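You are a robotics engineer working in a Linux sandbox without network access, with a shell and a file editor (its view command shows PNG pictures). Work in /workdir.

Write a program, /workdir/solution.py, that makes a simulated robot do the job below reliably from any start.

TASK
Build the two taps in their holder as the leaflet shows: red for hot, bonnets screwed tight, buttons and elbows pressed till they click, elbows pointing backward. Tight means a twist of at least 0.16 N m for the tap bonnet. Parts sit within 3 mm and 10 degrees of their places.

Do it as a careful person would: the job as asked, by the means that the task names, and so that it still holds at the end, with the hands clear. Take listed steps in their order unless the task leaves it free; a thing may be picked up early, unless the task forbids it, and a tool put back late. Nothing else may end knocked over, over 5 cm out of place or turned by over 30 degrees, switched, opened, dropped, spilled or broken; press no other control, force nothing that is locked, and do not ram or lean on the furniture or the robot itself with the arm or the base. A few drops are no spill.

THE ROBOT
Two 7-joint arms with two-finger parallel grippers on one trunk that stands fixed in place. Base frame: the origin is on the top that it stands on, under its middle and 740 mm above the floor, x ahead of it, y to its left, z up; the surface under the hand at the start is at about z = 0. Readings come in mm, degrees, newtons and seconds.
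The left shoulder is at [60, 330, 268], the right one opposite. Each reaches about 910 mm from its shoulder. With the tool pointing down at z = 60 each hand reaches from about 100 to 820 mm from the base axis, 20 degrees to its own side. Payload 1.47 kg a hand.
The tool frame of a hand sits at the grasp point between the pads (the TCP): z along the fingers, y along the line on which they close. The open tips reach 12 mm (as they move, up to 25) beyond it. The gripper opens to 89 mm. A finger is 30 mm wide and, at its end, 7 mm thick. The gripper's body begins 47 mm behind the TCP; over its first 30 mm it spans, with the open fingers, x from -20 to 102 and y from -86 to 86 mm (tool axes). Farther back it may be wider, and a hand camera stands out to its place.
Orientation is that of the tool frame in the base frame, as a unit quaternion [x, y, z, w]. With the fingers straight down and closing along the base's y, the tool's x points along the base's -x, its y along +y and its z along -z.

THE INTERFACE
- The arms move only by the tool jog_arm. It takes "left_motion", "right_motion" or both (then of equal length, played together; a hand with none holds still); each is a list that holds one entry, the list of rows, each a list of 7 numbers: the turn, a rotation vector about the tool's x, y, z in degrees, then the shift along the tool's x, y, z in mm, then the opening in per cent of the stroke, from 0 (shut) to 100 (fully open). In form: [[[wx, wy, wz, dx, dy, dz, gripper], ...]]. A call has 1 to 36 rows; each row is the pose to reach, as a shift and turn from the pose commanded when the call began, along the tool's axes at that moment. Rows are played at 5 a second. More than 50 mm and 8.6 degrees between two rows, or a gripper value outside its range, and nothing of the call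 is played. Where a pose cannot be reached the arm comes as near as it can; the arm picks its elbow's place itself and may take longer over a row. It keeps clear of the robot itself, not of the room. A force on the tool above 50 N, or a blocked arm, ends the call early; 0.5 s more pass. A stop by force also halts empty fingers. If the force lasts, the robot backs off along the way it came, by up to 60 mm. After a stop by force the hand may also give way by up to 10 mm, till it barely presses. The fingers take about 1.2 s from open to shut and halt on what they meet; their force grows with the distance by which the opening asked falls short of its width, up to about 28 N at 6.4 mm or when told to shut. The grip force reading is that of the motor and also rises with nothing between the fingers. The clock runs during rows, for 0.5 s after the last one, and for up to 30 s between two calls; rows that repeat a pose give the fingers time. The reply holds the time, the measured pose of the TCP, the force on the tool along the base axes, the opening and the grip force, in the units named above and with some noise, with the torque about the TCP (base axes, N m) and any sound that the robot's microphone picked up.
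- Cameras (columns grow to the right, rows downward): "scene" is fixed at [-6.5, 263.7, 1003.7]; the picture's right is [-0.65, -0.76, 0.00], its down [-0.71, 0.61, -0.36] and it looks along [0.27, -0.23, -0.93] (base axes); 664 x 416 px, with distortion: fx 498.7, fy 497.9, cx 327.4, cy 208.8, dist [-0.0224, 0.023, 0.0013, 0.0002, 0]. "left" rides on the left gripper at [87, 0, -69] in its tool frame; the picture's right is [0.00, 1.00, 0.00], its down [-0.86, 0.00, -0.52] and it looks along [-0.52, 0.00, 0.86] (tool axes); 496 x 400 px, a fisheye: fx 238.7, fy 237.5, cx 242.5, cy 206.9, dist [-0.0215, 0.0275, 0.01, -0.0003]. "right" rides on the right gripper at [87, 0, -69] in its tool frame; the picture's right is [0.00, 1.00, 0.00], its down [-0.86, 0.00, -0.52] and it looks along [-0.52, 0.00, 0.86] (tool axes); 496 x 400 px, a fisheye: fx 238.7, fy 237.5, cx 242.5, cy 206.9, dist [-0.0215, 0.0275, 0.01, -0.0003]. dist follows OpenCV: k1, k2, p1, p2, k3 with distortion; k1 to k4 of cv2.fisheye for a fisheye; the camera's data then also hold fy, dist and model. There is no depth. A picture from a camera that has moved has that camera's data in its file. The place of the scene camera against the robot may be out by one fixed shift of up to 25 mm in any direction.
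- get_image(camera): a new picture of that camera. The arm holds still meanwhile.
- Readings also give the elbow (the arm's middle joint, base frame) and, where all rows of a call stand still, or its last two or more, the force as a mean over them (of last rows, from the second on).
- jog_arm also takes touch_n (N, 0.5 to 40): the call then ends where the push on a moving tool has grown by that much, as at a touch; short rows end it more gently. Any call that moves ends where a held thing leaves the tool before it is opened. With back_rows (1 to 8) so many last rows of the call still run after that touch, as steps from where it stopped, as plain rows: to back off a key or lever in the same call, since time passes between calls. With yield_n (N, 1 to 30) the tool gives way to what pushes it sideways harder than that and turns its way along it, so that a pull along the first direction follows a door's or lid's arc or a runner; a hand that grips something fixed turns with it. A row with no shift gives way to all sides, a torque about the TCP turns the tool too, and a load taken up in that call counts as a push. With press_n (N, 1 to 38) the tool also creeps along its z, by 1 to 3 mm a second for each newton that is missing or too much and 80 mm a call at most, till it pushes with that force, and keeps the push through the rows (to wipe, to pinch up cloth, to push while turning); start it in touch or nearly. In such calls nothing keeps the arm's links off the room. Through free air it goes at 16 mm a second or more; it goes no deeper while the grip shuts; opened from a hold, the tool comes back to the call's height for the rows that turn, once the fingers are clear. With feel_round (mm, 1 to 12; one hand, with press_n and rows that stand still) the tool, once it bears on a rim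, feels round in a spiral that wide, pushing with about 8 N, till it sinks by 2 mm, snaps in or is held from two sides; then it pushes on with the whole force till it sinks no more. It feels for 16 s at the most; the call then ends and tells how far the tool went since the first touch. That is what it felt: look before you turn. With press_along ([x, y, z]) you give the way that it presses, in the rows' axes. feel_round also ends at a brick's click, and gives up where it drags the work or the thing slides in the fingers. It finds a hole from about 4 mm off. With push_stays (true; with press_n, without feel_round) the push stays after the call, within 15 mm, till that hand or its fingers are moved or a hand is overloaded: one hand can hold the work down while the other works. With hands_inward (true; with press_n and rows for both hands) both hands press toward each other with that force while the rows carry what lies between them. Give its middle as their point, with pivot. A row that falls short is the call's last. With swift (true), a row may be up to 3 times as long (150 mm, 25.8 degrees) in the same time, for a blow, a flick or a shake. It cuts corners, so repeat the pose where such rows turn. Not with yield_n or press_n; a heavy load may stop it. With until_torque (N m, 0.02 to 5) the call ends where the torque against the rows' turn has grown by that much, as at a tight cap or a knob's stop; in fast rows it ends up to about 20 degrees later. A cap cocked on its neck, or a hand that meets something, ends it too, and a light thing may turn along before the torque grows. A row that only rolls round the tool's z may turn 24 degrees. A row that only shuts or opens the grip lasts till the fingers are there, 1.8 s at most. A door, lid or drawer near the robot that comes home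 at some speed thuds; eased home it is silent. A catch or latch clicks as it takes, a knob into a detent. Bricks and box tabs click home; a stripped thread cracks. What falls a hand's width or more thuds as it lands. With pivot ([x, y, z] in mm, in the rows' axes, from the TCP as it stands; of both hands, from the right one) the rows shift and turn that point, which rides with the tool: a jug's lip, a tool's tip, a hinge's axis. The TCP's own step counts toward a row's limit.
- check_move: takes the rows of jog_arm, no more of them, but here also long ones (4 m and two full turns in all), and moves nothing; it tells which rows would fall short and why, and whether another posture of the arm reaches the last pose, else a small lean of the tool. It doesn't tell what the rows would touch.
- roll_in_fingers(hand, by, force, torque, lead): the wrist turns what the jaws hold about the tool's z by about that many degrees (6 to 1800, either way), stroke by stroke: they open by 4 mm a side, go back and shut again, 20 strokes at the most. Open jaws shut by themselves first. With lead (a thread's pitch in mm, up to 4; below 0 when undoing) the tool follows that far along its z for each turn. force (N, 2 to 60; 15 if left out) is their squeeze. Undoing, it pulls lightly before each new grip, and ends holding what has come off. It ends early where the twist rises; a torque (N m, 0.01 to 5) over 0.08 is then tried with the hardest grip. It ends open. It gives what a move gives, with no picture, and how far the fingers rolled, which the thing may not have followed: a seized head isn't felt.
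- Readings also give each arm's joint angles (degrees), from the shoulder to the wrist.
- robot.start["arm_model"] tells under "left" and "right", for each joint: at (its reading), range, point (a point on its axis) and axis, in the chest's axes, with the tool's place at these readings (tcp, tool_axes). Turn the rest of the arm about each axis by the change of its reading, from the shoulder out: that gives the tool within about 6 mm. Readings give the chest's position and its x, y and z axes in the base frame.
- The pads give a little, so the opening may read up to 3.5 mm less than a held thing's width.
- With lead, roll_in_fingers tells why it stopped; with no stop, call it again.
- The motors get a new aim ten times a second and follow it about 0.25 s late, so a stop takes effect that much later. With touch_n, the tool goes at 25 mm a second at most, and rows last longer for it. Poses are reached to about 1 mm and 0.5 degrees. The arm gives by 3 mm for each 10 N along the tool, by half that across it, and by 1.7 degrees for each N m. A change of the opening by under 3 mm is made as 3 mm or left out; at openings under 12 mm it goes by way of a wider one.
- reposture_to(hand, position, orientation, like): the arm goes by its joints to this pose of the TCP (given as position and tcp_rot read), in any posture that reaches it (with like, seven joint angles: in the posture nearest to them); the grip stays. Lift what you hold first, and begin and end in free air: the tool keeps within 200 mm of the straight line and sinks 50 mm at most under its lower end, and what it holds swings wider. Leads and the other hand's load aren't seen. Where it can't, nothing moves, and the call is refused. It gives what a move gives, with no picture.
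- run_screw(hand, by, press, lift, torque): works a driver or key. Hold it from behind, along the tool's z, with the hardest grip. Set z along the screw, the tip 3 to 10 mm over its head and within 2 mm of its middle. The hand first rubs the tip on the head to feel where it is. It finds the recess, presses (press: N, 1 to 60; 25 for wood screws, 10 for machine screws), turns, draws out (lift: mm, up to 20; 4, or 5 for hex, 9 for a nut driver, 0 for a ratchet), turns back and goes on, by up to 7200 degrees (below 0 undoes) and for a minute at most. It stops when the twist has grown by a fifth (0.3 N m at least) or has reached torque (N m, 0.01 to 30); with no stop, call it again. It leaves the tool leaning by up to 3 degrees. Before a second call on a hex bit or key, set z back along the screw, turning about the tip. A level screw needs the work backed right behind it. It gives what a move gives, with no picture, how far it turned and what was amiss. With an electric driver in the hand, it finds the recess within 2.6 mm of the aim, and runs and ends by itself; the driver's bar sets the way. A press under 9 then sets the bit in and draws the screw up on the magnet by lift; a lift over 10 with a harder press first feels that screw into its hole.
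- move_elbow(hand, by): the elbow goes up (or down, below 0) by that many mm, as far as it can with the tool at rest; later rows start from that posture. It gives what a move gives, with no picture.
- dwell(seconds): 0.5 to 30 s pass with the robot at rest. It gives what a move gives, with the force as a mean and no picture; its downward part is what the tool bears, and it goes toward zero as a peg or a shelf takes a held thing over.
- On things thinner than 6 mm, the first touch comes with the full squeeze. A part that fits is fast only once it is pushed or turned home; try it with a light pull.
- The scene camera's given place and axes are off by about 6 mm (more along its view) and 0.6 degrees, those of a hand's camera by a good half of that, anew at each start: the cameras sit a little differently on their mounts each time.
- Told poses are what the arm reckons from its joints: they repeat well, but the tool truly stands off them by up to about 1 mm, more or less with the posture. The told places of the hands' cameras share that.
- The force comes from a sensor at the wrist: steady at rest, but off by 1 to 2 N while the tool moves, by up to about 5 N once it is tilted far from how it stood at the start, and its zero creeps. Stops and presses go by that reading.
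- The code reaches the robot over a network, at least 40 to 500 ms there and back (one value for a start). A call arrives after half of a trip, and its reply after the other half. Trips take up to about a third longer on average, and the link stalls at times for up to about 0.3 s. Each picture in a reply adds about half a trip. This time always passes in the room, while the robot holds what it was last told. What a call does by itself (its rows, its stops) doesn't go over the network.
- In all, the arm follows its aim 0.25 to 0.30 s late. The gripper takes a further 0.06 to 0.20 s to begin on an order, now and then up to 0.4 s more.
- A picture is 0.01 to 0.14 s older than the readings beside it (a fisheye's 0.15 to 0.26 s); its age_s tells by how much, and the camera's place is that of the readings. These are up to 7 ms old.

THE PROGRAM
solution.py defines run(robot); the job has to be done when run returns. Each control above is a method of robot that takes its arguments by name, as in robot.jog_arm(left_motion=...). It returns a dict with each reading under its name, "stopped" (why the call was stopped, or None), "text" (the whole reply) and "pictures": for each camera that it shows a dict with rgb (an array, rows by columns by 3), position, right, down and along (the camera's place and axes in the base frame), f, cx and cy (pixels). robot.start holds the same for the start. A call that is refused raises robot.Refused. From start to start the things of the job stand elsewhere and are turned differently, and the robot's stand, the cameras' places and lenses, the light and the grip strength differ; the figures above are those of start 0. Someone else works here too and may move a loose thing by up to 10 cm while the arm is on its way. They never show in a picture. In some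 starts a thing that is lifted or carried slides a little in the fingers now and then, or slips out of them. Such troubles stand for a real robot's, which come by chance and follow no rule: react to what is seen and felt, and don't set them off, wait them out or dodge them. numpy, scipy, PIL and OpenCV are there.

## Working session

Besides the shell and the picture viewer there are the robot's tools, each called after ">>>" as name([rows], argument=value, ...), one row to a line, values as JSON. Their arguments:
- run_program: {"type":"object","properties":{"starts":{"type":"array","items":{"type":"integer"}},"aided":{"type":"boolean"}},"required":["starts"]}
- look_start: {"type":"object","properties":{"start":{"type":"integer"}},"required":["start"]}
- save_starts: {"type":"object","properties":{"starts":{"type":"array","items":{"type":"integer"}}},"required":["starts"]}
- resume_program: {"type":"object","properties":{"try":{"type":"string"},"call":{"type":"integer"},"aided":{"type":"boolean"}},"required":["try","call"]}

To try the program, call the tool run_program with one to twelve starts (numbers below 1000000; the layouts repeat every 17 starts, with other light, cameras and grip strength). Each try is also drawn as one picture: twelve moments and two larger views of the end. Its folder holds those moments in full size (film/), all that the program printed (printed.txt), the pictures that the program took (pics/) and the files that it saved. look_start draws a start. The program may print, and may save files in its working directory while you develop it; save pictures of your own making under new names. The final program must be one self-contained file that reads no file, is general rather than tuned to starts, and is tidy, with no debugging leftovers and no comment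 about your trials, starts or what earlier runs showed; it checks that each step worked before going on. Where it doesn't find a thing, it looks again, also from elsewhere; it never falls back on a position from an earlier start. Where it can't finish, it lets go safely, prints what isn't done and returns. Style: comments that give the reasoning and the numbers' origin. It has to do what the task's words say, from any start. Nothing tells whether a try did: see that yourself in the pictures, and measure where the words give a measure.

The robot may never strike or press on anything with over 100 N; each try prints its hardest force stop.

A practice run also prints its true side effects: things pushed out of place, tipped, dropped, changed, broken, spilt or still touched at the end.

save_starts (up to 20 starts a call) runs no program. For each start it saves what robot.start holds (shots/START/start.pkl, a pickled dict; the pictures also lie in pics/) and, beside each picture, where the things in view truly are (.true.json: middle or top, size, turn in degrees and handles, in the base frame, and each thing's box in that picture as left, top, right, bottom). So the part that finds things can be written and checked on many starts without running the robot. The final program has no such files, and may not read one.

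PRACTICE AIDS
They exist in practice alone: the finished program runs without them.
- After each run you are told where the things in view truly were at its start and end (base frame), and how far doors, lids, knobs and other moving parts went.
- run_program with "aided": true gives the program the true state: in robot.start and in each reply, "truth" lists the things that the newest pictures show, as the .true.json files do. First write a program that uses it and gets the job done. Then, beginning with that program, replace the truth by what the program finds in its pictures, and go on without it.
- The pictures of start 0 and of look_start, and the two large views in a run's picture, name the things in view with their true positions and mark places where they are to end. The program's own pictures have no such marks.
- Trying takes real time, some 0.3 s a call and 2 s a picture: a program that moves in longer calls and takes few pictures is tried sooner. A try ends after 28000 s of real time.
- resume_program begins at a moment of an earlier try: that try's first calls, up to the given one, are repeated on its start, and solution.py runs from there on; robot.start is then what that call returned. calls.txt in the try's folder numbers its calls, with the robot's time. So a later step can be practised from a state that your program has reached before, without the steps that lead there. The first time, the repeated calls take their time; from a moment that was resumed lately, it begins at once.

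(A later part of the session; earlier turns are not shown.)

>>> run_program(starts=[424,425,426,427,428,429,430,431,432,433])

```text
start 424: the program ran to its end; ended at 2307 s after 1307 calls; force stops 0; side effects: none; picture: runs/058_start424/film.png
truly, at the start (base frame, mm): tap block middle [284.0, -207.0, 28.0], turned -1.0 degrees; valve seal middle [225.0, 333.0, 6.0], turned 171.0 degrees; red plunger middle [160.0, 28.0, 23.0], turned 118.0 degrees; spring middle [443.0, 331.0, 7.0], turned 0.0 degrees; brass washer middle [375.0, 185.0, 16.0], turned -90.0 degrees; valve seal middle [175.0, -73.0, 6.0], turned -90.0 degrees; blue plunger middle [184.0, -32.0, 23.0], turned -109.0 degrees; spring middle [153.0, 228.0, 7.0], turned -130.0 degrees; brass washer middle [375.0, 125.0, 16.0], turned -90.0 degrees; tap bonnet middle [447.0, -226.0, 12.0], turned -137.0 degrees; red push button middle [462.0, 70.0, 7.0], turned -148.0 degrees; red hose elbow middle [230.0, -299.0, 8.0], turned 25.0 degrees; tap bonnet middle [423.0, -118.0, 12.0], turned 66.0 degrees; blue push button middle [514.0, 327.0, 7.0], turned -45.0 degrees; blue hose elbow middle [386.0, -314.0, 8.0], turned 179.0 degrees; tap leaflet middle [607.0, -113.0, 133.0], turned -90.0 degrees
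truly, at the end (base frame, mm): tap block middle [320.0, -70.0, 38.0], turned -90.0 degrees; tap bonnet middle [298.0, -112.0, 68.0], turned -115.0 degrees; red push button middle [299.0, -28.0, 95.0], turned -179.0 degrees; red hose elbow middle [356.0, -28.0, 64.0], turned -89.0 degrees; tap bonnet middle [298.0, -28.0, 68.0], turned 95.0 degrees; blue push button middle [298.0, -113.0, 95.0], turned -105.0 degrees; blue hose elbow middle [356.0, -113.0, 64.0], turned -90.0 degrees; white cartridge middle [258.0, 482.0, 35.0], turned -90.0 degrees; filter housing middle [268.0, 392.0, 58.0], turned -90.0 degrees; green cartridge middle [333.0, 482.0, 35.0], turned -90.0 degrees; filter housing middle [363.0, 392.0, 58.0], turned -90.0 degrees; black cartridge middle [408.0, 482.0, 35.0], turned -90.0 degrees; filter housing middle [458.0, 392.0, 58.0], turned -90.0 degrees; filter base middle [308.0, 710.0, 29.0], turned -90.0 degrees; flow knob middle [433.0, 547.0, 8.0], turned -90.0 degrees; check valve middle [433.0, 600.0, 9.0], turned -90.0 degrees
The blue tap's bonnet: it is no longer where it was seen.
Both taps are built.

start 425: the program ran to its end; ended at 2776 s after 1552 calls; force stops 0; side effects: none; picture: runs/058_start425/film.png
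truly, at the start (base frame, mm): tap block middle [203.0, -344.0, 28.0], turned 94.0 degrees; valve seal middle [216.0, 341.0, 12.0], turned 96.0 degrees; red plunger middle [99.0, 248.0, 6.0], turned -95.0 degrees; spring middle [286.0, 367.0, 13.0], turned 94.0 degrees; brass washer middle [275.0, 285.0, 16.0], turned -90.0 degrees; valve seal middle [275.0, -133.0, 6.0], turned 34.0 degrees; blue plunger middle [318.0, 146.0, 23.0], turned 180.0 degrees; spring middle [257.0, 195.0, 13.0], turned 178.0 degrees; brass washer middle [275.0, 225.0, 16.0], turned -90.0 degrees; tap bonnet middle [311.0, -78.0, 12.0], turned -127.0 degrees; red push button middle [171.0, 428.0, 7.0], turned -128.0 degrees; red hose elbow middle [29.0, -223.0, 8.0], turned 50.0 degrees; tap bonnet middle [306.0, 97.0, 12.0], turned -52.0 degrees; blue push button middle [94.0, 98.0, 7.0], turned -105.0 degrees; blue hose elbow middle [409.0, -289.0, 8.0], turned 11.0 degrees; tap leaflet middle [511.0, 26.0, 133.0], turned -87.0 degrees
truly, at the end (base frame, mm): tap block middle [220.0, 29.0, 38.0], turned -90.0 degrees; tap bonnet middle [198.0, 72.0, 68.0], turned -102.0 degrees; red push button middle [199.0, 72.0, 95.0], turned -126.0 degrees; red hose elbow middle [256.0, 71.0, 64.0], turned -90.0 degrees; tap bonnet middle [198.0, -12.0, 68.0], turned -82.0 degrees; blue push button middle [198.0, -12.0, 95.0], turned -121.0 degrees; blue hose elbow middle [256.0, -13.0, 64.0], turned -90.0 degrees; filter housing middle [263.0, 492.0, 58.0], turned -90.0 degrees; filter housing middle [358.0, 492.0, 58.0], turned -90.0 degrees; filter housing middle [168.0, 492.0, 58.0], turned -90.0 degrees; black cartridge middle [308.0, 582.0, 35.0], turned -90.0 degrees; green cartridge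 middle [233.0, 582.0, 35.0], turned -90.0 degrees; white cartridge middle [158.0, 582.0, 35.0], turned -90.0 degrees; flow knob middle [333.0, 647.0, 8.0], turned -90.0 degrees; box of labels middle [533.0, 525.0, 28.0], turned -87.0 degrees; filter base middle [208.0, 810.0, 29.0], turned -90.0 degrees
The block: it slipped out of the fingers.
The red tap's seal: it is no longer where it was seen.
The red tap's plunger: it slipped out of the fingers.
The red tap's elbow: it slipped out of the fingers.
The blue tap's elbow: it slipped out of the fingers.
Both taps are built.

start 426: the program ran to its end; ended at 1997 s after 1392 calls; force stops 0; side effects: none; picture: runs/058_start426/film.png
truly, at the start (base frame, mm): tap block middle [242.0, -196.0, 28.0], turned 62.0 degrees; valve seal middle [491.0, 382.0, 6.0], turned 63.0 degrees; red plunger middle [556.0, 247.0, 23.0], turned 177.0 degrees; spring middle [424.0, 110.0, 7.0], turned 156.0 degrees; brass washer middle [358.0, 284.0, 16.0], turned -90.0 degrees; valve seal middle [302.0, 411.0, 6.0], turned -68.0 degrees; blue plunger middle [439.0, 211.0, 29.0], turned -27.0 degrees; spring middle [404.0, 38.0, 7.0], turned -146.0 degrees; brass washer middle [358.0, 224.0, 16.0], turned -90.0 degrees; tap bonnet middle [220.0, -63.0, 12.0], turned -132.0 degrees; red push button middle [433.0, -64.0, 7.0], turned 37.0 degrees; red hose elbow middle [418.0, -207.0, 8.0], turned -111.0 degrees; tap bonnet middle [351.0, -253.0, 12.0], turned 124.0 degrees; blue push button middle [447.0, 379.0, 11.0], turned 120.0 degrees; blue hose elbow middle [210.0, -305.0, 8.0], turned 41.0 degrees; tap leaflet middle [591.0, -10.0, 133.0], turned -90.0 degrees
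truly, at the end (base frame, mm): tap block middle [320.0, 30.0, 38.0], turned -91.0 degrees; red plunger middle [299.0, 73.0, 73.0], turned 130.0 degrees; tap bonnet middle [298.0, 72.0, 68.0], turned -132.0 degrees; red push button middle [299.0, 73.0, 95.0], turned 50.0 degrees; red hose elbow middle [356.0, 71.0, 64.0], turned -89.0 degrees; tap bonnet middle [298.0, -12.0, 68.0], turned 165.0 degrees; blue push button middle [298.0, -12.0, 95.0], turned 62.0 degrees; blue hose elbow middle [356.0, -13.0, 64.0], turned -88.0 degrees; filter housing middle [268.0, 492.0, 58.0], turned -90.0 degrees; filter housing middle [363.0, 492.0, 58.0], turned -90.0 degrees; green cartridge middle [333.0, 582.0, 35.0], turned -90.0 degrees; filter housing middle [458.0, 492.0, 58.0], turned -90.0 degrees; black cartridge middle [408.0, 582.0, 35.0], turned -90.0 degrees; check valve middle [433.0, 700.0, 9.0], turned -90.0 degrees; filter base middle [308.0, 810.0, 29.0], turned -90.0 degrees; parts board middle [331.0, 284.0, 7.0], turned -90.0 degrees
The blue tap's spring: it is no longer where it was seen.
The blue tap's spring: it is no longer where it was seen.
Both taps are built.

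start 427: the program ran to its end; ended at 2063 s after 1342 calls; force stops 0; side effects: none; picture: runs/058_start427/film.png
truly, at the start (base frame, mm): tap block middle [176.0, -136.0, 28.0], turned 108.0 degrees; valve seal middle [202.0, 184.0, 6.0], turned -103.0 degrees; red plunger middle [89.0, 232.0, 23.0], turned -114.0 degrees; spring middle [321.0, 321.0, 13.0], turned 69.0 degrees; brass washer middle [375.0, 285.0, 16.0], turned -90.0 degrees; valve seal middle [416.0, 212.0, 12.0], turned -103.0 degrees; blue plunger middle [132.0, 92.0, 23.0], turned -48.0 degrees; spring middle [301.0, 395.0, 6.0], turned 6.0 degrees; brass washer middle [375.0, 225.0, 16.0], turned -90.0 degrees; tap bonnet middle [397.0, -198.0, 12.0], turned 127.0 degrees; red push button middle [510.0, 261.0, 7.0], turned -34.0 degrees; red hose elbow middle [316.0, -160.0, 8.0], turned 163.0 degrees; tap bonnet middle [246.0, -324.0, 12.0], turned -154.0 degrees; blue push button middle [363.0, 418.0, 7.0], turned 170.0 degrees; blue hose elbow middle [413.0, -14.0, 8.0], turned 44.0 degrees; tap leaflet middle [614.0, -28.0, 133.0], turned -88.0 degrees
truly, at the end (base frame, mm): tap block middle [320.0, 31.0, 38.0], turned -90.0 degrees; red plunger middle [298.0, 72.0, 73.0], turned -98.0 degrees; tap bonnet middle [298.0, 73.0, 68.0], turned 171.0 degrees; red push button middle [298.0, 72.0, 95.0], turned -163.0 degrees; red hose elbow middle [356.0, 73.0, 64.0], turned -88.0 degrees; tap bonnet middle [298.0, -11.0, 68.0], turned -123.0 degrees; blue push button middle [298.0, -12.0, 95.0], turned 138.0 degrees; blue hose elbow middle [356.0, -11.0, 64.0], turned -88.0 degrees; filter housing middle [268.0, 492.0, 58.0], turned -90.0 degrees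; filter housing middle [363.0, 492.0, 58.0], turned -90.0 degrees; white cartridge middle [258.0, 582.0, 35.0], turned -90.0 degrees; green cartridge middle [333.0, 582.0, 35.0], turned -90.0 degrees; filter housing middle [458.0, 492.0, 58.0], turned -90.0 degrees; black cartridge middle [408.0, 582.0, 35.0], turned -90.0 degrees; flow knob middle [433.0, 647.0, 8.0], turned -90.0 degrees; check valve middle [433.0, 700.0, 9.0], turned -90.0 degrees
The red tap's button: it is no longer where it was seen.
The red tap's elbow: it slipped out of the fingers.
Both taps are built.

start 428: the program ran to its end; ended at 1778 s after 1261 calls; force stops 0; side effects: none; picture: runs/058_start428/film.png
truly, at the start (base frame, mm): tap block middle [201.0, -121.0, 28.0], turned 179.0 degrees; valve seal middle [161.0, 312.0, 6.0], turned 104.0 degrees; red plunger middle [431.0, 327.0, 29.0], turned -31.0 degrees; spring middle [256.0, 279.0, 13.0], turned -71.0 degrees; brass washer middle [375.0, 285.0, 16.0], turned -90.0 degrees; valve seal middle [427.0, 47.0, 6.0], turned -100.0 degrees; blue plunger middle [145.0, 86.0, 23.0], turned 102.0 degrees; spring middle [354.0, -100.0, 7.0], turned -178.0 degrees; brass washer middle [375.0, 225.0, 16.0], turned -90.0 degrees; tap bonnet middle [363.0, -170.0, 12.0], turned 49.0 degrees; red push button middle [369.0, 179.0, 10.0], turned 44.0 degrees; red hose elbow middle [471.0, -276.0, 8.0], turned -119.0 degrees; tap bonnet middle [536.0, -218.0, 12.0], turned 5.0 degrees; blue push button middle [483.0, 301.0, 7.0], turned 72.0 degrees; blue hose elbow middle [401.0, -349.0, 8.0], turned -137.0 degrees; parts board middle [348.0, 285.0, 7.0], turned -90.0 degrees
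truly, at the end (base frame, mm): tap block middle [320.0, 30.0, 38.0], turned -90.0 degrees; tap bonnet middle [298.0, 72.0, 68.0], turned 79.0 degrees; red push button middle [298.0, 72.0, 95.0], turned 45.0 degrees; red hose elbow middle [356.0, 71.0, 64.0], turned -93.0 degrees; tap bonnet middle [298.0, -12.0, 68.0], turned 47.0 degrees; blue push button middle [298.0, -13.0, 95.0], turned 26.0 degrees; blue hose elbow middle [356.0, -13.0, 64.0], turned -89.0 degrees; filter housing middle [268.0, 492.0, 58.0], turned -90.0 degrees; filter housing middle [363.0, 492.0, 58.0], turned -90.0 degrees; white cartridge middle [258.0, 582.0, 35.0], turned -90.0 degrees; green cartridge middle [333.0, 582.0, 35.0], turned -90.0 degrees; filter housing middle [458.0, 492.0, 58.0], turned -90.0 degrees; black cartridge middle [408.0, 582.0, 35.0], turned -90.0 degrees; flow knob middle [433.0, 647.0, 8.0], turned -90.0 degrees; check valve middle [433.0, 700.0, 9.0], turned -90.0 degrees; filter base middle [308.0, 810.0, 29.0], turned -90.0 degrees
The blue tap's spring: it is no longer where it was seen.
Both taps are built.

start 429: the program ran to its end; ended at 2424 s after 1402 calls; force stops 0; side effects: none; picture: runs/058_start429/film.png
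truly, at the start (base frame, mm): tap block middle [195.0, -229.0, 28.0], turned 56.0 degrees; valve seal middle [62.0, 430.0, 6.0], turned -59.0 degrees; red plunger middle [570.0, 296.0, 23.0], turned 97.0 degrees; spring middle [491.0, 295.0, 7.0], turned 32.0 degrees; brass washer middle [311.0, 324.0, 16.0], turned -84.0 degrees; valve seal middle [131.0, 92.0, 6.0], turned -120.0 degrees; blue plunger middle [403.0, 169.0, 23.0], turned -147.0 degrees; spring middle [287.0, 457.0, 7.0], turned 65.0 degrees; brass washer middle [317.0, 265.0, 16.0], turned -84.0 degrees; tap bonnet middle [76.0, 65.0, 12.0], turned 64.0 degrees; red push button middle [73.0, 190.0, 7.0], turned -140.0 degrees; red hose elbow middle [389.0, 35.0, 8.0], turned -121.0 degrees; tap bonnet middle [283.0, -23.0, 12.0], turned -29.0 degrees; blue push button middle [226.0, 268.0, 13.0], turned 29.0 degrees; blue hose elbow middle [120.0, -14.0, 8.0], turned -164.0 degrees; tap leaflet middle [558.0, 28.0, 133.0], turned -93.0 degrees
truly, at the end (base frame, mm): tap block middle [270.0, 79.0, 38.0], turned -91.0 degrees; tap bonnet middle [248.0, 38.0, 68.0], turned 48.0 degrees; red push button middle [248.0, 122.0, 95.0], turned -108.0 degrees; red hose elbow middle [306.0, 121.0, 64.0], turned -91.0 degrees; tap bonnet middle [248.0, 122.0, 68.0], turned -14.0 degrees; blue push button middle [248.0, 38.0, 95.0], turned 14.0 degrees; blue hose elbow middle [306.0, 37.0, 64.0], turned -89.0 degrees; filter housing middle [313.0, 542.0, 58.0], turned -90.0 degrees; filter housing middle [218.0, 542.0, 58.0], turned -90.0 degrees; filter housing middle [408.0, 542.0, 58.0], turned -90.0 degrees; black cartridge middle [358.0, 632.0, 35.0], turned -90.0 degrees; parts board middle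 [284.0, 321.0, 7.0], turned -84.0 degrees; box of labels middle [583.0, 575.0, 28.0], turned -87.0 degrees; box of sanitiser middle [583.0, 470.0, 28.0], turned -92.0 degrees; filter base middle [258.0, 860.0, 29.0], turned -90.0 degrees
The red tap's seal: it slipped out of the fingers.
The red tap's elbow: it slipped out of the fingers.
Both taps are built.

start 430: the program ran to its end; ended at 1915 s after 1273 calls; force stops 0; side effects: none; picture: runs/058_start430/film.png
truly, at the start (base frame, mm): tap block middle [402.0, -325.0, 28.0], turned 75.0 degrees; valve seal middle [426.0, 136.0, 6.0], turned -66.0 degrees; red plunger middle [212.0, 79.0, 23.0], turned 58.0 degrees; spring middle [441.0, 219.0, 13.0], turned -130.0 degrees; brass washer middle [375.0, 285.0, 16.0], turned -90.0 degrees; valve seal middle [215.0, 2.0, 6.0], turned 161.0 degrees; blue plunger middle [486.0, 406.0, 23.0], turned 3.0 degrees; spring middle [403.0, 422.0, 7.0], turned -3.0 degrees; brass washer middle [375.0, 225.0, 16.0], turned -90.0 degrees; tap bonnet middle [150.0, 37.0, 12.0], turned -44.0 degrees; red push button middle [288.0, 173.0, 7.0], turned -68.0 degrees; red hose elbow middle [119.0, -163.0, 8.0], turned 84.0 degrees; tap bonnet middle [289.0, -191.0, 12.0], turned 138.0 degrees; blue push button middle [164.0, 277.0, 7.0], turned 107.0 degrees; blue hose elbow middle [404.0, -30.0, 8.0], turned 149.0 degrees; tap leaflet middle [580.0, 29.0, 133.0], turned -92.0 degrees
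truly, at the end (base frame, mm): tap block middle [320.0, 30.0, 38.0], turned -90.0 degrees; tap bonnet middle [298.0, -12.0, 68.0], turned -28.0 degrees; red push button middle [298.0, 72.0, 95.0], turned -85.0 degrees; red hose elbow middle [356.0, 71.0, 64.0], turned -92.0 degrees; tap bonnet middle [298.0, 72.0, 68.0], turned 164.0 degrees; blue push button middle [298.0, -13.0, 95.0], turned 77.0 degrees; blue hose elbow middle [356.0, -12.0, 64.0], turned -88.0 degrees; filter housing middle [268.0, 492.0, 58.0], turned -90.0 degrees; filter housing middle [363.0, 492.0, 58.0], turned -90.0 degrees; white cartridge middle [258.0, 582.0, 35.0], turned -90.0 degrees; green cartridge middle [333.0, 582.0, 35.0], turned -90.0 degrees; filter housing middle [458.0, 492.0, 58.0], turned -90.0 degrees; black cartridge middle [408.0, 582.0, 35.0], turned -90.0 degrees; flow knob middle [433.0, 647.0, 8.0], turned -90.0 degrees; check valve middle [433.0, 700.0, 9.0], turned -90.0 degrees; filter base middle [308.0, 810.0, 29.0], turned -90.0 degrees
Both taps are built.

start 431: the program ran to its end; ended at 2384 s after 1293 calls; force stops 0; side effects: none; picture: runs/058_start431/film.png
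truly, at the start (base frame, mm): tap block middle [240.0, -308.0, 28.0], turned -150.0 degrees; valve seal middle [128.0, 168.0, 6.0], turned 108.0 degrees; red plunger middle [492.0, 304.0, 23.0], turned -44.0 degrees; spring middle [122.0, 134.0, 7.0], turned 103.0 degrees; brass washer middle [396.0, 176.0, 16.0], turned -89.0 degrees; valve seal middle [460.0, -113.0, 6.0], turned 103.0 degrees; blue plunger middle [242.0, 50.0, 23.0], turned -103.0 degrees; spring middle [109.0, 88.0, 7.0], turned 108.0 degrees; brass washer middle [397.0, 116.0, 16.0], turned -89.0 degrees; tap bonnet middle [289.0, -484.0, 12.0], turned -31.0 degrees; red push button middle [356.0, 87.0, 13.0], turned -12.0 degrees; red hose elbow middle [462.0, -226.0, 8.0], turned -92.0 degrees; tap bonnet middle [186.0, -67.0, 12.0], turned 74.0 degrees; blue push button middle [447.0, -22.0, 7.0], turned 90.0 degrees; blue hose elbow middle [362.0, -181.0, 8.0], turned -69.0 degrees; tap leaflet middle [620.0, -128.0, 133.0], turned -89.0 degrees
truly, at the end (base frame, mm): tap block middle [320.0, -71.0, 38.0], turned -90.0 degrees; tap bonnet middle [298.0, -112.0, 68.0], turned 46.0 degrees; red push button middle [298.0, -29.0, 95.0], turned -27.0 degrees; red hose elbow middle [356.0, -29.0, 64.0], turned -94.0 degrees; tap bonnet middle [298.0, -28.0, 68.0], turned 58.0 degrees; blue push button middle [298.0, -112.0, 95.0], turned 105.0 degrees; blue hose elbow middle [356.0, -113.0, 64.0], turned -93.0 degrees; white cartridge middle [258.0, 482.0, 35.0], turned -90.0 degrees; filter housing middle [268.0, 392.0, 58.0], turned -90.0 degrees; green cartridge middle [333.0, 482.0, 35.0], turned -90.0 degrees; filter housing middle [363.0, 392.0, 58.0], turned -90.0 degrees;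 black cartridge middle [408.0, 482.0, 35.0], turned -90.0 degrees; filter housing middle [458.0, 392.0, 58.0], turned -90.0 degrees; filter base middle [308.0, 710.0, 29.0], turned -90.0 degrees; flow knob middle [433.0, 547.0, 8.0], turned -90.0 degrees; check valve middle [433.0, 600.0, 9.0], turned -90.0 degrees
The blue tap's seal: it is no longer where it was seen.
Both taps are built.

start 432: the program ran to its end; ended at 2205 s after 1248 calls; force stops 0; side effects: none; picture: runs/058_start432/film.png
truly, at the start (base frame, mm): tap block middle [386.0, -120.0, 28.0], turned -104.0 degrees; valve seal middle [438.0, 118.0, 6.0], turned -48.0 degrees; red plunger middle [506.0, 374.0, 23.0], turned 96.0 degrees; spring middle [193.0, 235.0, 7.0], turned -64.0 degrees; brass washer middle [375.0, 285.0, 16.0], turned -90.0 degrees; valve seal middle [284.0, -109.0, 6.0], turned -34.0 degrees; blue plunger middle [345.0, 415.0, 23.0], turned -144.0 degrees; spring middle [220.0, 102.0, 7.0], turned -17.0 degrees; brass washer middle [375.0, 225.0, 16.0], turned -90.0 degrees; tap bonnet middle [577.0, -318.0, 12.0], turned 111.0 degrees; red push button middle [179.0, 174.0, 7.0], turned 165.0 degrees; red hose elbow middle [289.0, -210.0, 8.0], turned -2.0 degrees; tap bonnet middle [312.0, -403.0, 12.0], turned 176.0 degrees; blue push button middle [249.0, 358.0, 13.0], turned -166.0 degrees; blue hose elbow middle [462.0, -352.0, 8.0], turned 86.0 degrees; tap leaflet middle [601.0, -30.0, 133.0], turned -96.0 degrees
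truly, at the end (base frame, mm): tap block middle [320.0, 31.0, 38.0], turned -90.0 degrees; tap bonnet middle [298.0, -11.0, 68.0], turned 157.0 degrees; red push button middle [298.0, 73.0, 95.0], turned 150.0 degrees; red hose elbow middle [356.0, 73.0, 64.0], turned -90.0 degrees; tap bonnet middle [298.0, 73.0, 68.0], turned -91.0 degrees; blue push button middle [299.0, -11.0, 95.0], turned 164.0 degrees; blue hose elbow middle [356.0, -11.0, 64.0], turned -86.0 degrees; filter housing middle [268.0, 492.0, 58.0], turned -90.0 degrees; filter housing middle [363.0, 492.0, 58.0], turned -90.0 degrees; filter housing middle [458.0, 492.0, 58.0], turned -90.0 degrees; parts board middle [348.0, 285.0, 7.0], turned -90.0 degrees
The blue tap's spring: it is no longer where it was seen.
Both taps are built.

start 433: the program ran to its end; ended at 1757 s after 1190 calls; force stops 0; side effects: none; picture: runs/058_start433/film.png
truly, at the start (base frame, mm): tap block middle [342.0, -110.0, 28.0], turned -165.0 degrees; valve seal middle [430.0, 26.0, 6.0], turned -160.0 degrees; red plunger middle [405.0, 428.0, 23.0], turned -152.0 degrees; spring middle [317.0, 207.0, 13.0], turned 58.0 degrees; brass washer middle [366.0, 278.0, 16.0], turned -92.0 degrees; valve seal middle [437.0, 291.0, 12.0], turned -66.0 degrees; blue plunger middle [197.0, 160.0, 23.0], turned 70.0 degrees; spring middle [337.0, 340.0, 13.0], turned -135.0 degrees; brass washer middle [365.0, 218.0, 16.0], turned -92.0 degrees; tap bonnet middle [249.0, -256.0, 12.0], turned 121.0 degrees; red push button middle [467.0, 95.0, 7.0], turned -20.0 degrees; red hose elbow middle [506.0, -258.0, 8.0], turned 70.0 degrees; tap bonnet middle [428.0, -238.0, 12.0], turned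 -103.0 degrees; blue push button middle [295.0, 388.0, 7.0], turned -90.0 degrees; blue hose elbow middle [338.0, -267.0, 8.0], turned -79.0 degrees; tap leaflet middle [613.0, 27.0, 133.0], turned -87.0 degrees
truly, at the end (base frame, mm): tap block middle [320.0, 31.0, 38.0], turned -90.0 degrees; red plunger middle [298.0, 73.0, 73.0], turned 164.0 degrees; tap bonnet middle [298.0, -11.0, 68.0], turned 136.0 degrees; red push button middle [298.0, 72.0, 95.0], turned -35.0 degrees; red hose elbow middle [356.0, 73.0, 64.0], turned -88.0 degrees; tap bonnet middle [298.0, 73.0, 68.0], turned -54.0 degrees; blue push button middle [298.0, -11.0, 95.0], turned -106.0 degrees; blue hose elbow middle [356.0, -11.0, 64.0], turned -87.0 degrees; filter housing middle [268.0, 492.0, 58.0], turned -90.0 degrees; filter housing middle [363.0, 492.0, 58.0], turned -90.0 degrees; white cartridge middle [258.0, 582.0, 35.0], turned -90.0 degrees; green cartridge middle [333.0, 582.0, 35.0], turned -90.0 degrees; filter housing middle [458.0, 492.0, 58.0], turned -90.0 degrees; black cartridge middle [408.0, 582.0, 35.0], turned -90.0 degrees; flow knob middle [433.0, 647.0, 8.0], turned -90.0 degrees; check valve middle [433.0, 700.0, 9.0], turned -90.0 degrees
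Both taps are built.
```

View /workdir/runs/058_start425/film.png

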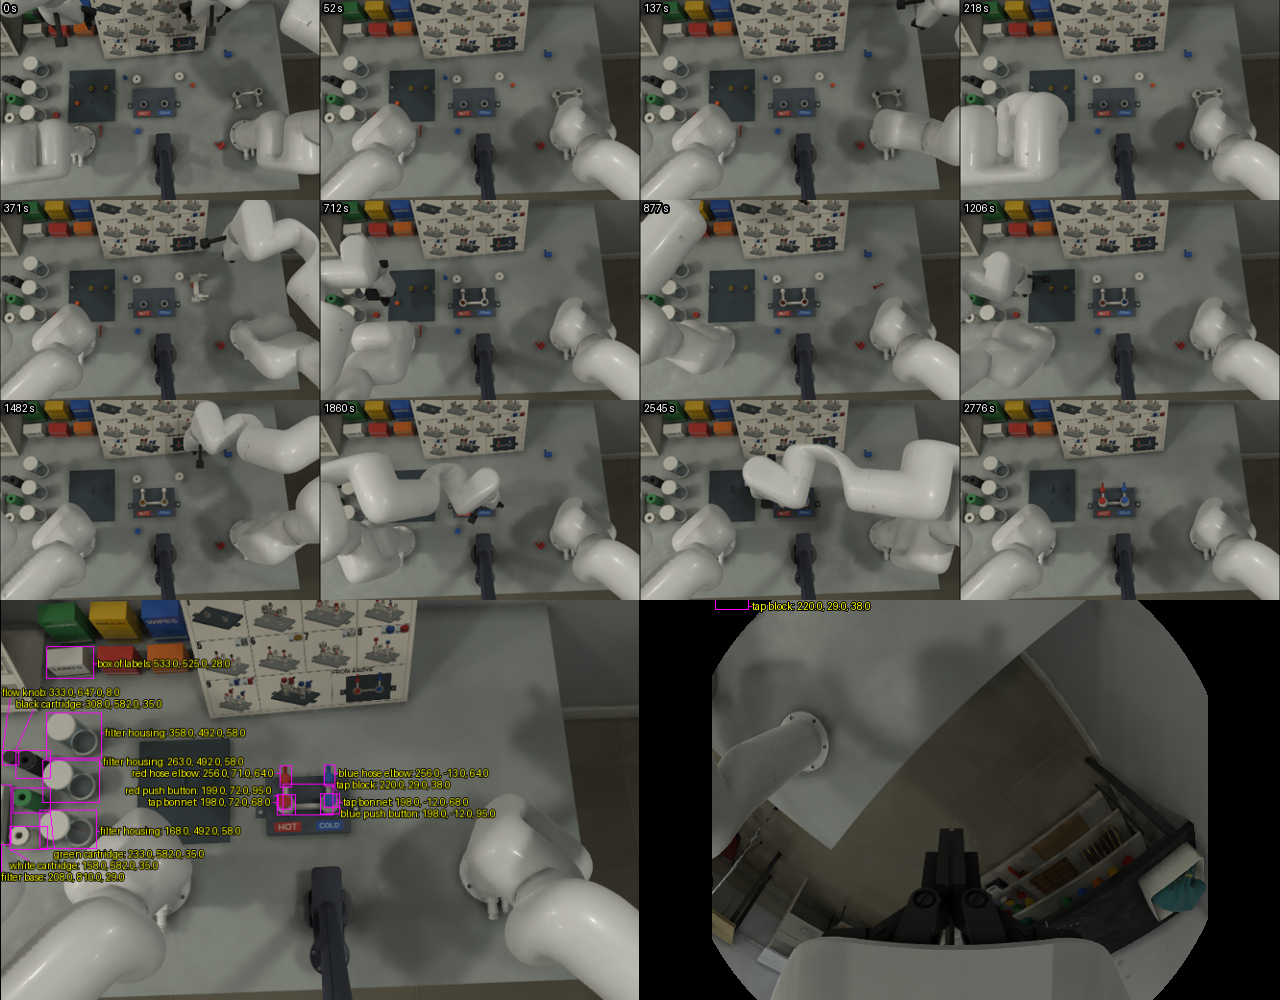

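```bash
cd /workdir; cmp solution.py runs/058_start425/solution.py && echo same; grep -nE "^(import|from) |open\(|pickle|truth|print\(|TODO|DEBUG|imwrite|\.save|sleep" solution.py; echo ---; grep -niE "#.*(start [0-9]|trial|earlier run|tried before|layout|run [0-9]|was seen in|practice|debug)" solution.py; echo ---; sed -n 1,30p solution.py; python3 -m pyflakes solution.py 2>&1 | head; awk 'length>150' solution.py | wc -l
```

```text
same
9:import contextlib
10:import itertools
11:import re
13:import cv2
14:import numpy as np
15:from scipy import ndimage, optimize, spatial
16:from scipy.spatial.transform import Rotation
2300:                print(f"The {name}: {trouble}.")
2320:        print("Both taps are built.")
2322:        print(f"Stopped: {trouble}. Not done:", ", ".join(f"{kind} ({tap})" for kind, tap in STEPS[len(job.done):]))
---
---
"""Builds the two taps in their holder, in the leaflet's order.

The hand cameras find the holder by its labels, are calibrated on it and map the bench. Each part is then
looked at closely, gripped, lowered on to its seat by feel and looked at again. Bonnets are screwed down
to a twist, and buttons and elbows are pressed till they are heard to click. A part that has been moved
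or has slipped is searched for anew. Lengths are in mm, angles in degrees and forces in newtons.
"""

import contextlib
import itertools
import re

import cv2
import numpy as np
from scipy import ndimage, optimize, spatial
from scipy.spatial.transform import Rotation

X, Y, Z = np.eye(3)


class Trouble(Exception):
    """A step did not work out; the caller looks again and may try anew."""


class NoWay(Trouble):
    """An arm cannot get to a pose."""


# A fit to pictures that show too little ends in an error of numpy's or OpenCV's; that too is worth another look.
FAULTS = (Trouble, ValueError, IndexError, cv2.error)
python3.13: No module named pyflakes
1
```

```bash
cd /workdir; cat src/80_job.py
```

```text
# ---------------------------------------------------------------- the job

# The leaflet's steps; all but the first are done for both taps.
STEPS = [("block", "white")] + [(kind, colour) for kind in ("seal", "plunger", "spring", "washer", "bonnet", "button", "elbow")
                                for colour in SIDES]
# How high a part's lower end stands over the holder's foot in the finished tap.
HOME = {"block": 10, "seal": 38, "plunger": 50, "spring": 55, "washer": 69.5, "bonnet": 56, "button": 88, "elbow": 50.3}
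COLOURS = {"block": "white", "seal": "orange", "spring": "steel", "washer": "brass", "bonnet": "white"}
TWIST = 0.28   # N m; well over the 0.16 asked for, and under half of what the thread bears


def glints(chamber, shots):
    """Whether grey wire glints over a plunger's coloured disc.

    Against the chamber's white rim, the grey there spreads by 0.3 to 0.4 with a spring and by 0.1 to 0.2 without.
    """
    spreads = []
    for shot in shots:
        mouth, rim = (shot.project(placed(chamber.T, points)) for points in (tube(8, 56, 56, 0.7), ring(56 * Z, 11, BRIGHT)[:, 0]))
        disc = mouth[np.linalg.norm((shot.at_height(mouth, HOME["spring"]) - chamber.middle)[:, :2], axis=1) < 7.5]
        grey = shot.rgb.min(2)
        spreads.append(np.ptp(np.percentile(shot.sample(disc[None], grey), (30, 90))) / np.median(shot.sample(rim[None], grey)))
    return np.median(spreads) > 0.22


class Job:
    def __init__(self, robot):
        self.clicks = []
        self.arms = [Arm(robot, side, self.clicks) for side in ("left", "right")]
        for arm, other in (self.arms, self.arms[::-1]):
            arm.other = other
        self.bench = Bench(self.arms)
        # The block and the tops of the stems have play. Where they were last seen is kept in the holder's frame.
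        self.block, self.stems = pose(p=PLATE * Z), {}
        self.done = []
        self.doubted = np.zeros(3)   # where a part last seemed to have gone from

    @property
    def arm(self):
        """The arm that is out."""
        return min(self.arms, key=lambda arm: arm.parked)

    def seat(self, kind, tap, arm=None):
        """The frame under a part's place, level with the holder's foot: on the map, or as an arm finds it."""
        point = np.array([POST * (kind == "elbow"), SPACING * SIDES.get(tap, 0), 50])
        if arm is None or kind == "block":
            return (arm or self.bench).holder @ pose(p=point * (1, 1, 0))
        return arm.holder @ pose(turn(Z, heading(self.block[:3, 0])), placed(self.block, point) * (1, 1, 0))

    def part(self, kind, tap, height, arm=None):
        return Part(kind, COLOURS.get(kind, tap), shifted(self.seat(kind, tap, arm), height * Z))

    def bring(self, kind, tap):
        """Finds a part, takes it to its seat, with a stop on the way if need be, and lets go of it there."""
        bench, seat = self.bench, self.seat(kind, tap)
        for _ in range(4):
            part, best = find(kind, tap, seat, self.arms, bench)
            arm, grip = best.arm, best.grip
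            arm.travel(standing_off(grip.pick), bench.room(), grip.open)
            # One picture can mislead: a part that is then found in the same place again is taken.
            if not still_there(arm, part) and np.linalg.norm(part.middle - self.doubted) > 2:
                self.doubted = part.middle
                raise Trouble("it is no longer where it was seen")
            pick(arm, grip)
            bench.forget(part)
            room = bench.room()
            try:
                if best.stop is None:
                    target = self.seat(kind, tap, arm)
                    entry = placed(arm.holder, self.stems[tap]) if kind in ("spring", "washer", "bonnet") else target[:3, 3]
                    return insert(arm, grip, seat, target, entry, room)
                put_down(arm, grip, best.stop, room)
                bench.loose.append(Part(kind, part.colour, best.stop, 1.0))
            except FAULTS:
                arm.wait()
                if holds(arm, grip):
                    self.set_aside(arm, grip, room)
                    arm.barred.append(grip.pick)
                    raise
                place = (arm.pose @ grip.held)[:3, 3]
                let_go(arm, grip)
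                # What is lost over the seat may have fallen into it.
                if np.linalg.norm((place - seat[:3, 3])[:2]) < 20:
                    return
                bench.missed.append((kind, place))
                raise
        raise Trouble("it cannot be taken to its place")

    def set_aside(self, arm, grip, room):
        """Sets a held part down: where it was, else on a clearing, else straight under the hand."""
        part, lowered = grip.part, on_bench(grip, grip.pick[:3, :3])[0]
        for T in [part.T] + [shifted(lowered, place) for place in self.bench.clearings(room)[:3]] + [None]:
            with contextlib.suppress(NoWay):
                if T is None:
                    arm.move(shifted(arm.aim, -arm.aim[2, 3] * Z), step=4, touch_n=TOUCH)
                    T = arm.pose @ grip.held
                    let_go(arm, grip)
                else:
                    put_down(arm, grip, T, room)
                return self.bench.loose.append(Part(part.kind, part.colour, T, 1.0))

    def look(self, kind, tap):
        """Looks at the block and at a part that should stand on it; gives the part as seen."""
        arm = self.arm
        point = shifted(self.seat(kind, tap), 60 * Z)[:3, 3]
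        shots = look_round(arm, self.bench, point, 150, 3, arm.pose[:3, :3])
        if len(shots) < 2:
            arm = arm.other
            shots = look_round(arm, self.bench, point, 150, 3, tool_axes(heading(point - arm.foot) + 90 * arm.sign))
        part = self.part(kind, tap, SEATS[kind][1], arm)
        if kind in ("bonnet", "button", "elbow"):
            poses = np.array([self.part(kind, tap, height, arm).T @ pose(turn(Z, spin))
                              for height in np.arange(HOME[kind], SEATS[kind][1] + 4, 1.5)
                              for spin in ([0] if part.shape.round else range(0, 360, 8))])
            part = match(kind, part.colour, poses, shots, 1.2, 1.2)[0]
        others = [self.part(*step, HOME[step[0]], arm) for step in self.done if step[0] in ("bonnet", "button", "elbow")]
        block = refine(Part("block", "white", shifted(arm.holder, PLATE * Z)), shots, tilt=0.3, rise=0.3,
                       among=others + [part] * (kind in ("bonnet", "button", "elbow")))
        local = np.linalg.inv(arm.holder) @ block.T
        if block.score > 0.3 and np.linalg.norm(local[:3, 3] - PLATE * Z) < 2.5 and np.linalg.norm(rotvec(local[:3, :3])) < 3:
            self.block = local
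        elif kind != "block":
            raise Trouble("the block does not sit in its holder")
        if kind in ("plunger", "spring", "washer"):
            chamber = Part("chamber", "white", shifted(self.seat(kind, tap, arm), PLATE * Z))
            plunger = refine(self.part("plunger", tap, HOME["plunger"], arm), shots, tilt=2, rise=3,
                             among=[chamber] + [part] * (kind == "washer"))
            self.stems[tap] = placed(np.linalg.inv(arm.holder) @ plunger.T, plunger.shape.height * Z)
            if kind == "spring":
                # A spring that has missed the stem pushes the plunger over.
                return Part(kind, part.colour, part.T, plunger.score > 0.5 and glints(chamber, shots))
            return plunger if kind == "plunger" else refine(part, shots, tilt=3, rise=3, among=[plunger])
        if kind == "seal":
            # Deep in the chamber it shows only by its colour, which must not reach up the wall.
            tints = [(shot, shot.tints(["orange"])[..., 0]) for shot in shots]
            face, mouth = placed(part.T, tube(5, 12, 12, 2)), placed(part.T, tube(9, 28, 28, 1))
            part.score = max(float(shot.sample(shot.project(face)[None], tint).mean()) for shot, tint in tints)
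            for shot, tint in tints:
                wall = mouth[np.linalg.norm(shot.at_height(shot.project(mouth), part.T[2, 3] + 12) - face.mean(0), axis=1) > 11.5]
                if len(wall) > 15:
                    part.score -= float(shot.sample(shot.project(wall)[None], tint).mean())
            return part
        return block if kind == "block" else refine(part, shots, tilt=3, rise=3)

    def sits(self, kind, tap):
        """The part's pose on its seat, if it is seen to stand there, loose or home; else None."""
        part = self.look(kind, tap)
        if kind == "seal" and part.score < 0:
            # It has jammed askew in the mouth, where flat fingertips set it straight.
            self.push(kind, tap, SEATS[kind][0], 6)
            part = self.look(kind, tap)
        off = np.linalg.inv(self.seat(kind, tap, self.arm)) @ part.T
        # A block with only one peg in its socket still scores 0.35; with both it scores over 0.6.
        if (part.score > (0.5 if kind == "block" else 0.3) and HOME[kind] - 2.5 < off[2, 3] < SEATS[kind][1] + 3
                and np.hypot(*off[:2, 3]) < 3 and off[2, 2] > 0.99):
            return off
        return None

    def over(self, kind, tap, height):
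        return {arm: shifted(self.seat(kind, tap, arm), height * Z)[:3, 3] for arm in self.arms}

    def screw(self, tap, height):
        """Screws a bonnet down a turn at a time; the hand drifts as it rolls, so it is set on anew for each."""
        room, width = self.bench.room(), GRIPS["bonnet"][2]
        points = self.over("bonnet", tap, height + 7 + reach(width))
        # The robot rolls in strokes of half a turn; if the wrist has no range for that, it swings the elbow low.
        arm, yaw = upright(self.arms, points, range(0, 360, 30), range(15, -196, -35), (width, width + 10), room)
        # The thread's pitch is 2 mm and it is four turns long.
        for turns in range(7):
            at = pose(tool_axes(yaw), points[arm] - min(2 * turns, height - HOME["bonnet"]) * Z)
            arm.travel(standing_off(at), room, width + 10)
            stop = arm.move(at, step=4, touch_n=TOUCH + 2)
            stop = stop or arm.call("roll_in_fingers", hand=arm.side, by=360, force=25, torque=TWIST, lead=2)["stopped"]
            arm.aim = arm.pose
            arm.move(standing_off(arm.aim), step=10)
            if stop:
                return "torque asked for" in stop
        return False

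    def aim_elbow(self, tap, spin):
        """Takes a loose elbow by its top, with the nozzle between the fingers, and turns it by spin."""
        room, spins = self.bench.room(), np.linspace(0, spin, int(abs(spin) / 20) + 2)
        # Held this high, the links of the fingers pass over the buttons.
        points = self.over("elbow", tap, 71 + reach(18))
        nozzle = heading(self.bench.holder[:3, 0]) - spin
        arm, yaw = upright(self.arms, points, (nozzle, nozzle + 180), spins, (18, 28), room)
        at = pose(tool_axes(yaw), points[arm])
        arm.travel(standing_off(at), room, 28)
        if not arm.move(at, step=3, touch_n=TOUCH):
            arm.fingers(0)
            arm.move(*(pose(tool_axes(yaw + spin), points[arm]) for spin in spins[1:]))
            arm.fingers(28)
        arm.move(standing_off(arm.aim), step=10)

    def push(self, kind, tap, top, most):
        """Presses on a part, whose top stands at a height, with no more than a force."""
        points, room = self.over(kind, tap, top + reach(0)), self.bench.room()
        arm, yaw = upright(self.arms, points, range(0, 360, 30), (0,), (0,), room)
        press(arm, pose(tool_axes(yaw), points[arm]), most, room)

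    def fit(self, kind, tap):
        """One step of the leaflet: it is worked on, and looked at after each go, till it is seen to be done."""
        name = kind if kind == "block" else f"{tap} tap's {kind}"
        brought, fast, troubles = False, False, []
        self.bench.tried = []
        for arm in self.arms:
            arm.barred = []
        for _ in range(12):
            try:
                if not brought:
                    self.clicks.clear()
                    self.bring(kind, tap)
                    self.bench.fitted.append(self.part(kind, tap, SEATS[kind][1]))
                    brought, fast = True, SEATS[kind][1] == HOME[kind]
                T = self.sits(kind, tap)
                if T is None:
                    brought = False
                    self.bench.missed.append((kind, self.bench.fitted.pop().middle))
                    raise Trouble("it is not on its seat")
                spin = -heading((self.block @ T)[:3, 0]) if kind == "elbow" else 0
                if abs(spin) > (7 if fast else 4):
                    # Turning an elbow undoes its catch.
                    fast = False
                    self.aim_elbow(tap, spin)
                elif fast and T[2, 3] < HOME[kind] + (1.5 if kind == "bonnet" else 3):
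                    self.bench.fitted[-1] = self.part(kind, tap, HOME[kind])
                    return self.done.append((kind, tap))
                elif kind == "bonnet":
                    fast = self.screw(tap, T[2, 3])
                else:
                    # A button clicks at about 10 N and an elbow at about 22; either stands 1 mm higher till then.
                    self.push(kind, tap, HOME[kind] + SHAPES[kind].height + 1, 24 if kind == "button" else 36)
                    # The click may also have come earlier, as the part was set on.
                    fast = self.clicks[-1:] == [True]
            except FAULTS as trouble:
                print(f"The {name}: {trouble}.")
                troubles.append(str(trouble))
                if troubles.count(troubles[-1]) > 4:
                    break
        raise Trouble(f"the {name} could not be fitted")

    def clear_hands(self):
        for arm in self.arms:
            # An arm that finds no way to its rest has at least risen clear.
            with contextlib.suppress(Trouble):
                if not arm.parked:
                    arm.park(self.bench.room())


def run(robot):
    job = Job(robot)
    try:
        survey(job.arms, job.bench)
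        for step in STEPS:
            job.fit(*step)
        print("Both taps are built.")
    except FAULTS as trouble:
        print(f"Stopped: {trouble}. Not done:", ", ".join(f"{kind} ({tap})" for kind, tap in STEPS[len(job.done):]))
    job.clear_hands()
```

```bash
cd /workdir; grep -m3 -n "roll_in" runs/058_start425/calls.txt | cut -c1-260; for d in runs/058_start4*; do echo "$d rolls=$(grep -c roll_in $d/calls.txt) torque_stops=$(grep -c 'torque asked' $d/calls.txt) snaps=$(grep -ci snap $d/calls.txt) cracks=$(grep -ci crack $d/calls.txt) pops=$(grep -ci pop $d/calls.txt) thuds=$(grep -ci thud $d/calls.txt) slips=$(grep -c slipped $d/printed.txt) moved=$(grep -c 'no longer' $d/printed.txt)"; done; python3 - <<'E'
import cv2,glob,numpy as np
ims=[]
for d in sorted(glob.glob('runs/058_start4*')):
    f=sorted(glob.glob(d+'/film/*'))
    im=cv2.imread(d+'/film.png')[400:600,960:1280]
    im=cv2.resize(im,(480,300),interpolation=cv2.INTER_CUBIC); cv2.putText(im,d[-3:],(420,18),0,0.6,(0,255,255),2); ims.append(im)
ims+= [np.zeros_like(ims[0])]*2
cv2.imwrite('v/ends.png',np.vstack([np.hstack(ims[i:i+4]) for i in (0,4,8)]))
E
```

```text
905:905 1566.7 s roll_in_fingers
911:911 1598.4 s roll_in_fingers
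917:917 1629.9 s roll_in_fingers
runs/058_start424 rolls=8 torque_stops=0 snaps=0 cracks=0 pops=0 thuds=0 slips=0 moved=1
runs/058_start425 rolls=9 torque_stops=0 snaps=0 cracks=0 pops=0 thuds=0 slips=4 moved=1
runs/058_start426 rolls=8 torque_stops=0 snaps=0 cracks=0 pops=0 thuds=0 slips=0 moved=2
runs/058_start427 rolls=8 torque_stops=0 snaps=0 cracks=0 pops=0 thuds=0 slips=1 moved=1
runs/058_start428 rolls=8 torque_stops=0 snaps=0 cracks=0 pops=0 thuds=0 slips=0 moved=1
runs/058_start429 rolls=8 torque_stops=0 snaps=0 cracks=0 pops=0 thuds=0 slips=2 moved=0
runs/058_start430 rolls=8 torque_stops=0 snaps=0 cracks=0 pops=0 thuds=0 slips=0 moved=0
runs/058_start431 rolls=8 torque_stops=0 snaps=0 cracks=0 pops=0 thuds=0 slips=0 moved=1
runs/058_start432 rolls=9 torque_stops=0 snaps=0 cracks=0 pops=0 thuds=0 slips=0 moved=1
runs/058_start433 rolls=8 torque_stops=0 snaps=0 cracks=0 pops=0 thuds=0 slips=0 moved=0
```

View /workdir/v/ends.png

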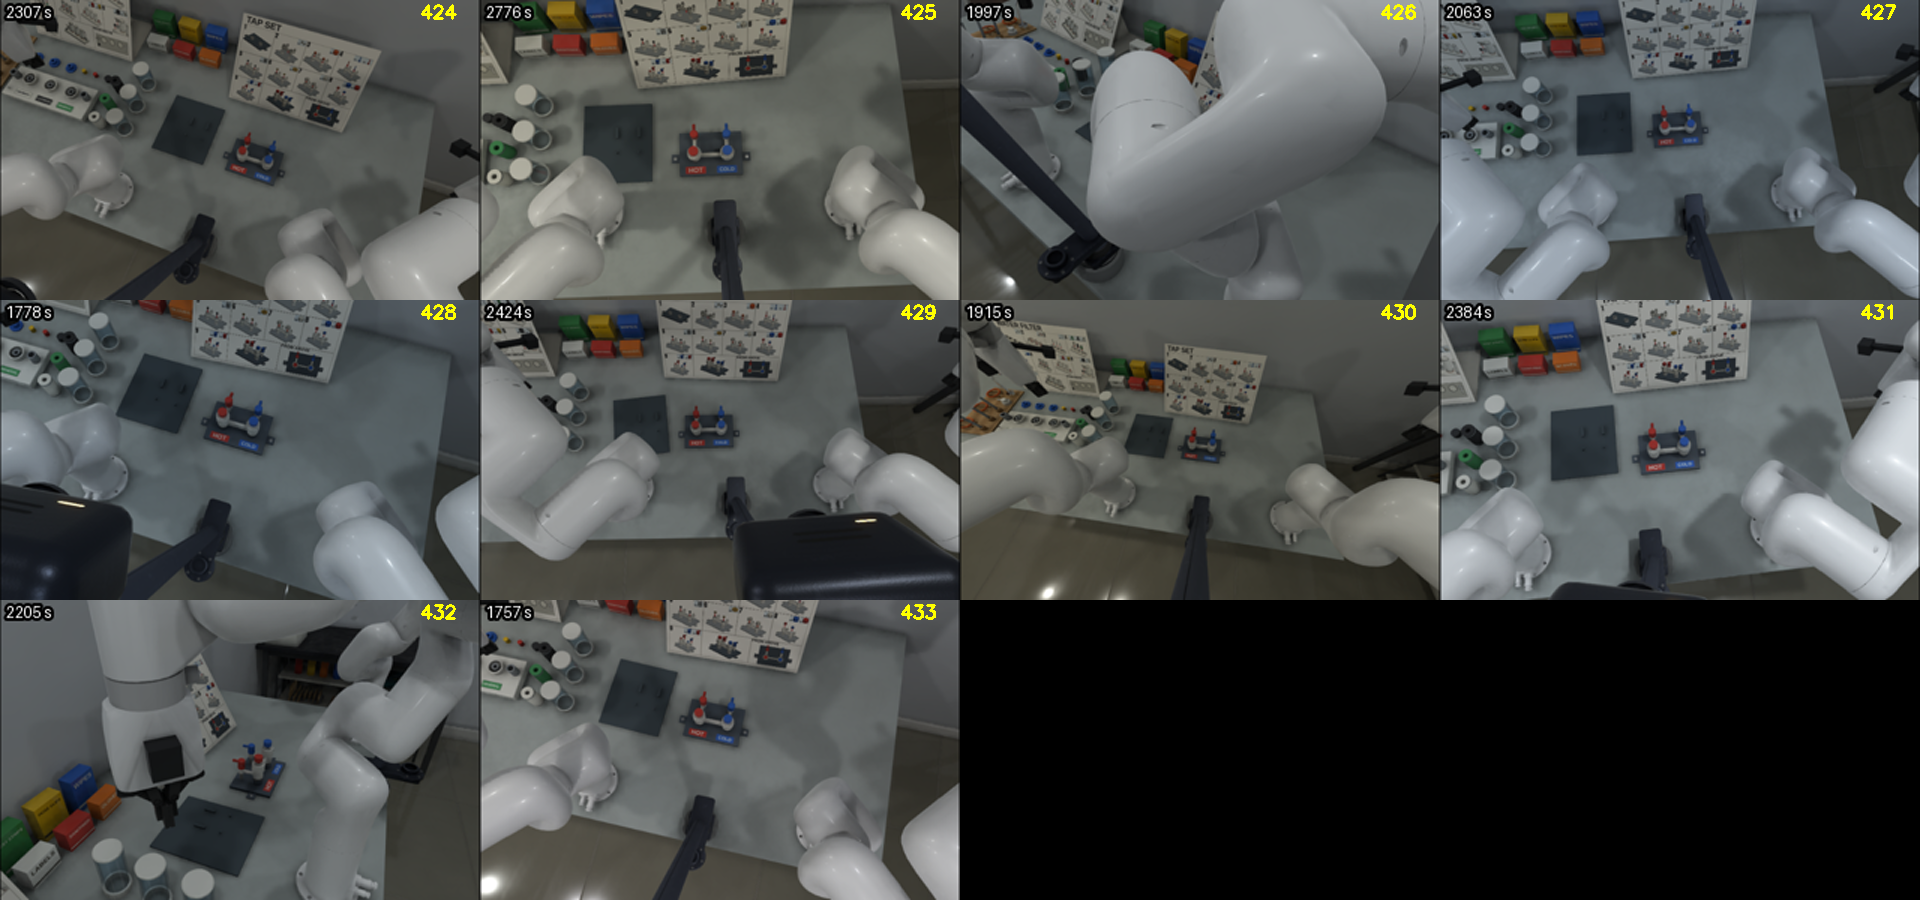

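```bash
cd /workdir; for d in runs/057_start*; do cmp -s solution.py $d/solution.py && s=same || s=DIFF; echo "$d $s slips=$(grep -c slipped $d/printed.txt) | $(tail -1 $d/printed.txt | cut -c1-60)"; done; cmp tap.py solution.py && echo final-ok
```

```text
runs/057_start416 same slips=0 | Both taps are built.
runs/057_start420 same slips=0 | Both taps are built.
runs/057_start421 same slips=0 | Both taps are built.
runs/057_start423 same slips=0 | Both taps are built.
runs/057_start5030 same slips=0 | Both taps are built.
runs/057_start5054 same slips=0 | Both taps are built.
runs/057_start5058 same slips=0 | Both taps are built.
runs/057_start5090 same slips=0 | Both taps are built.
runs/057_start5097 same slips=0 | Both taps are built.
runs/057_start5098 same slips=0 | Stopped: the blue tap's seal could not be fitted. Not done: 
final-ok
```

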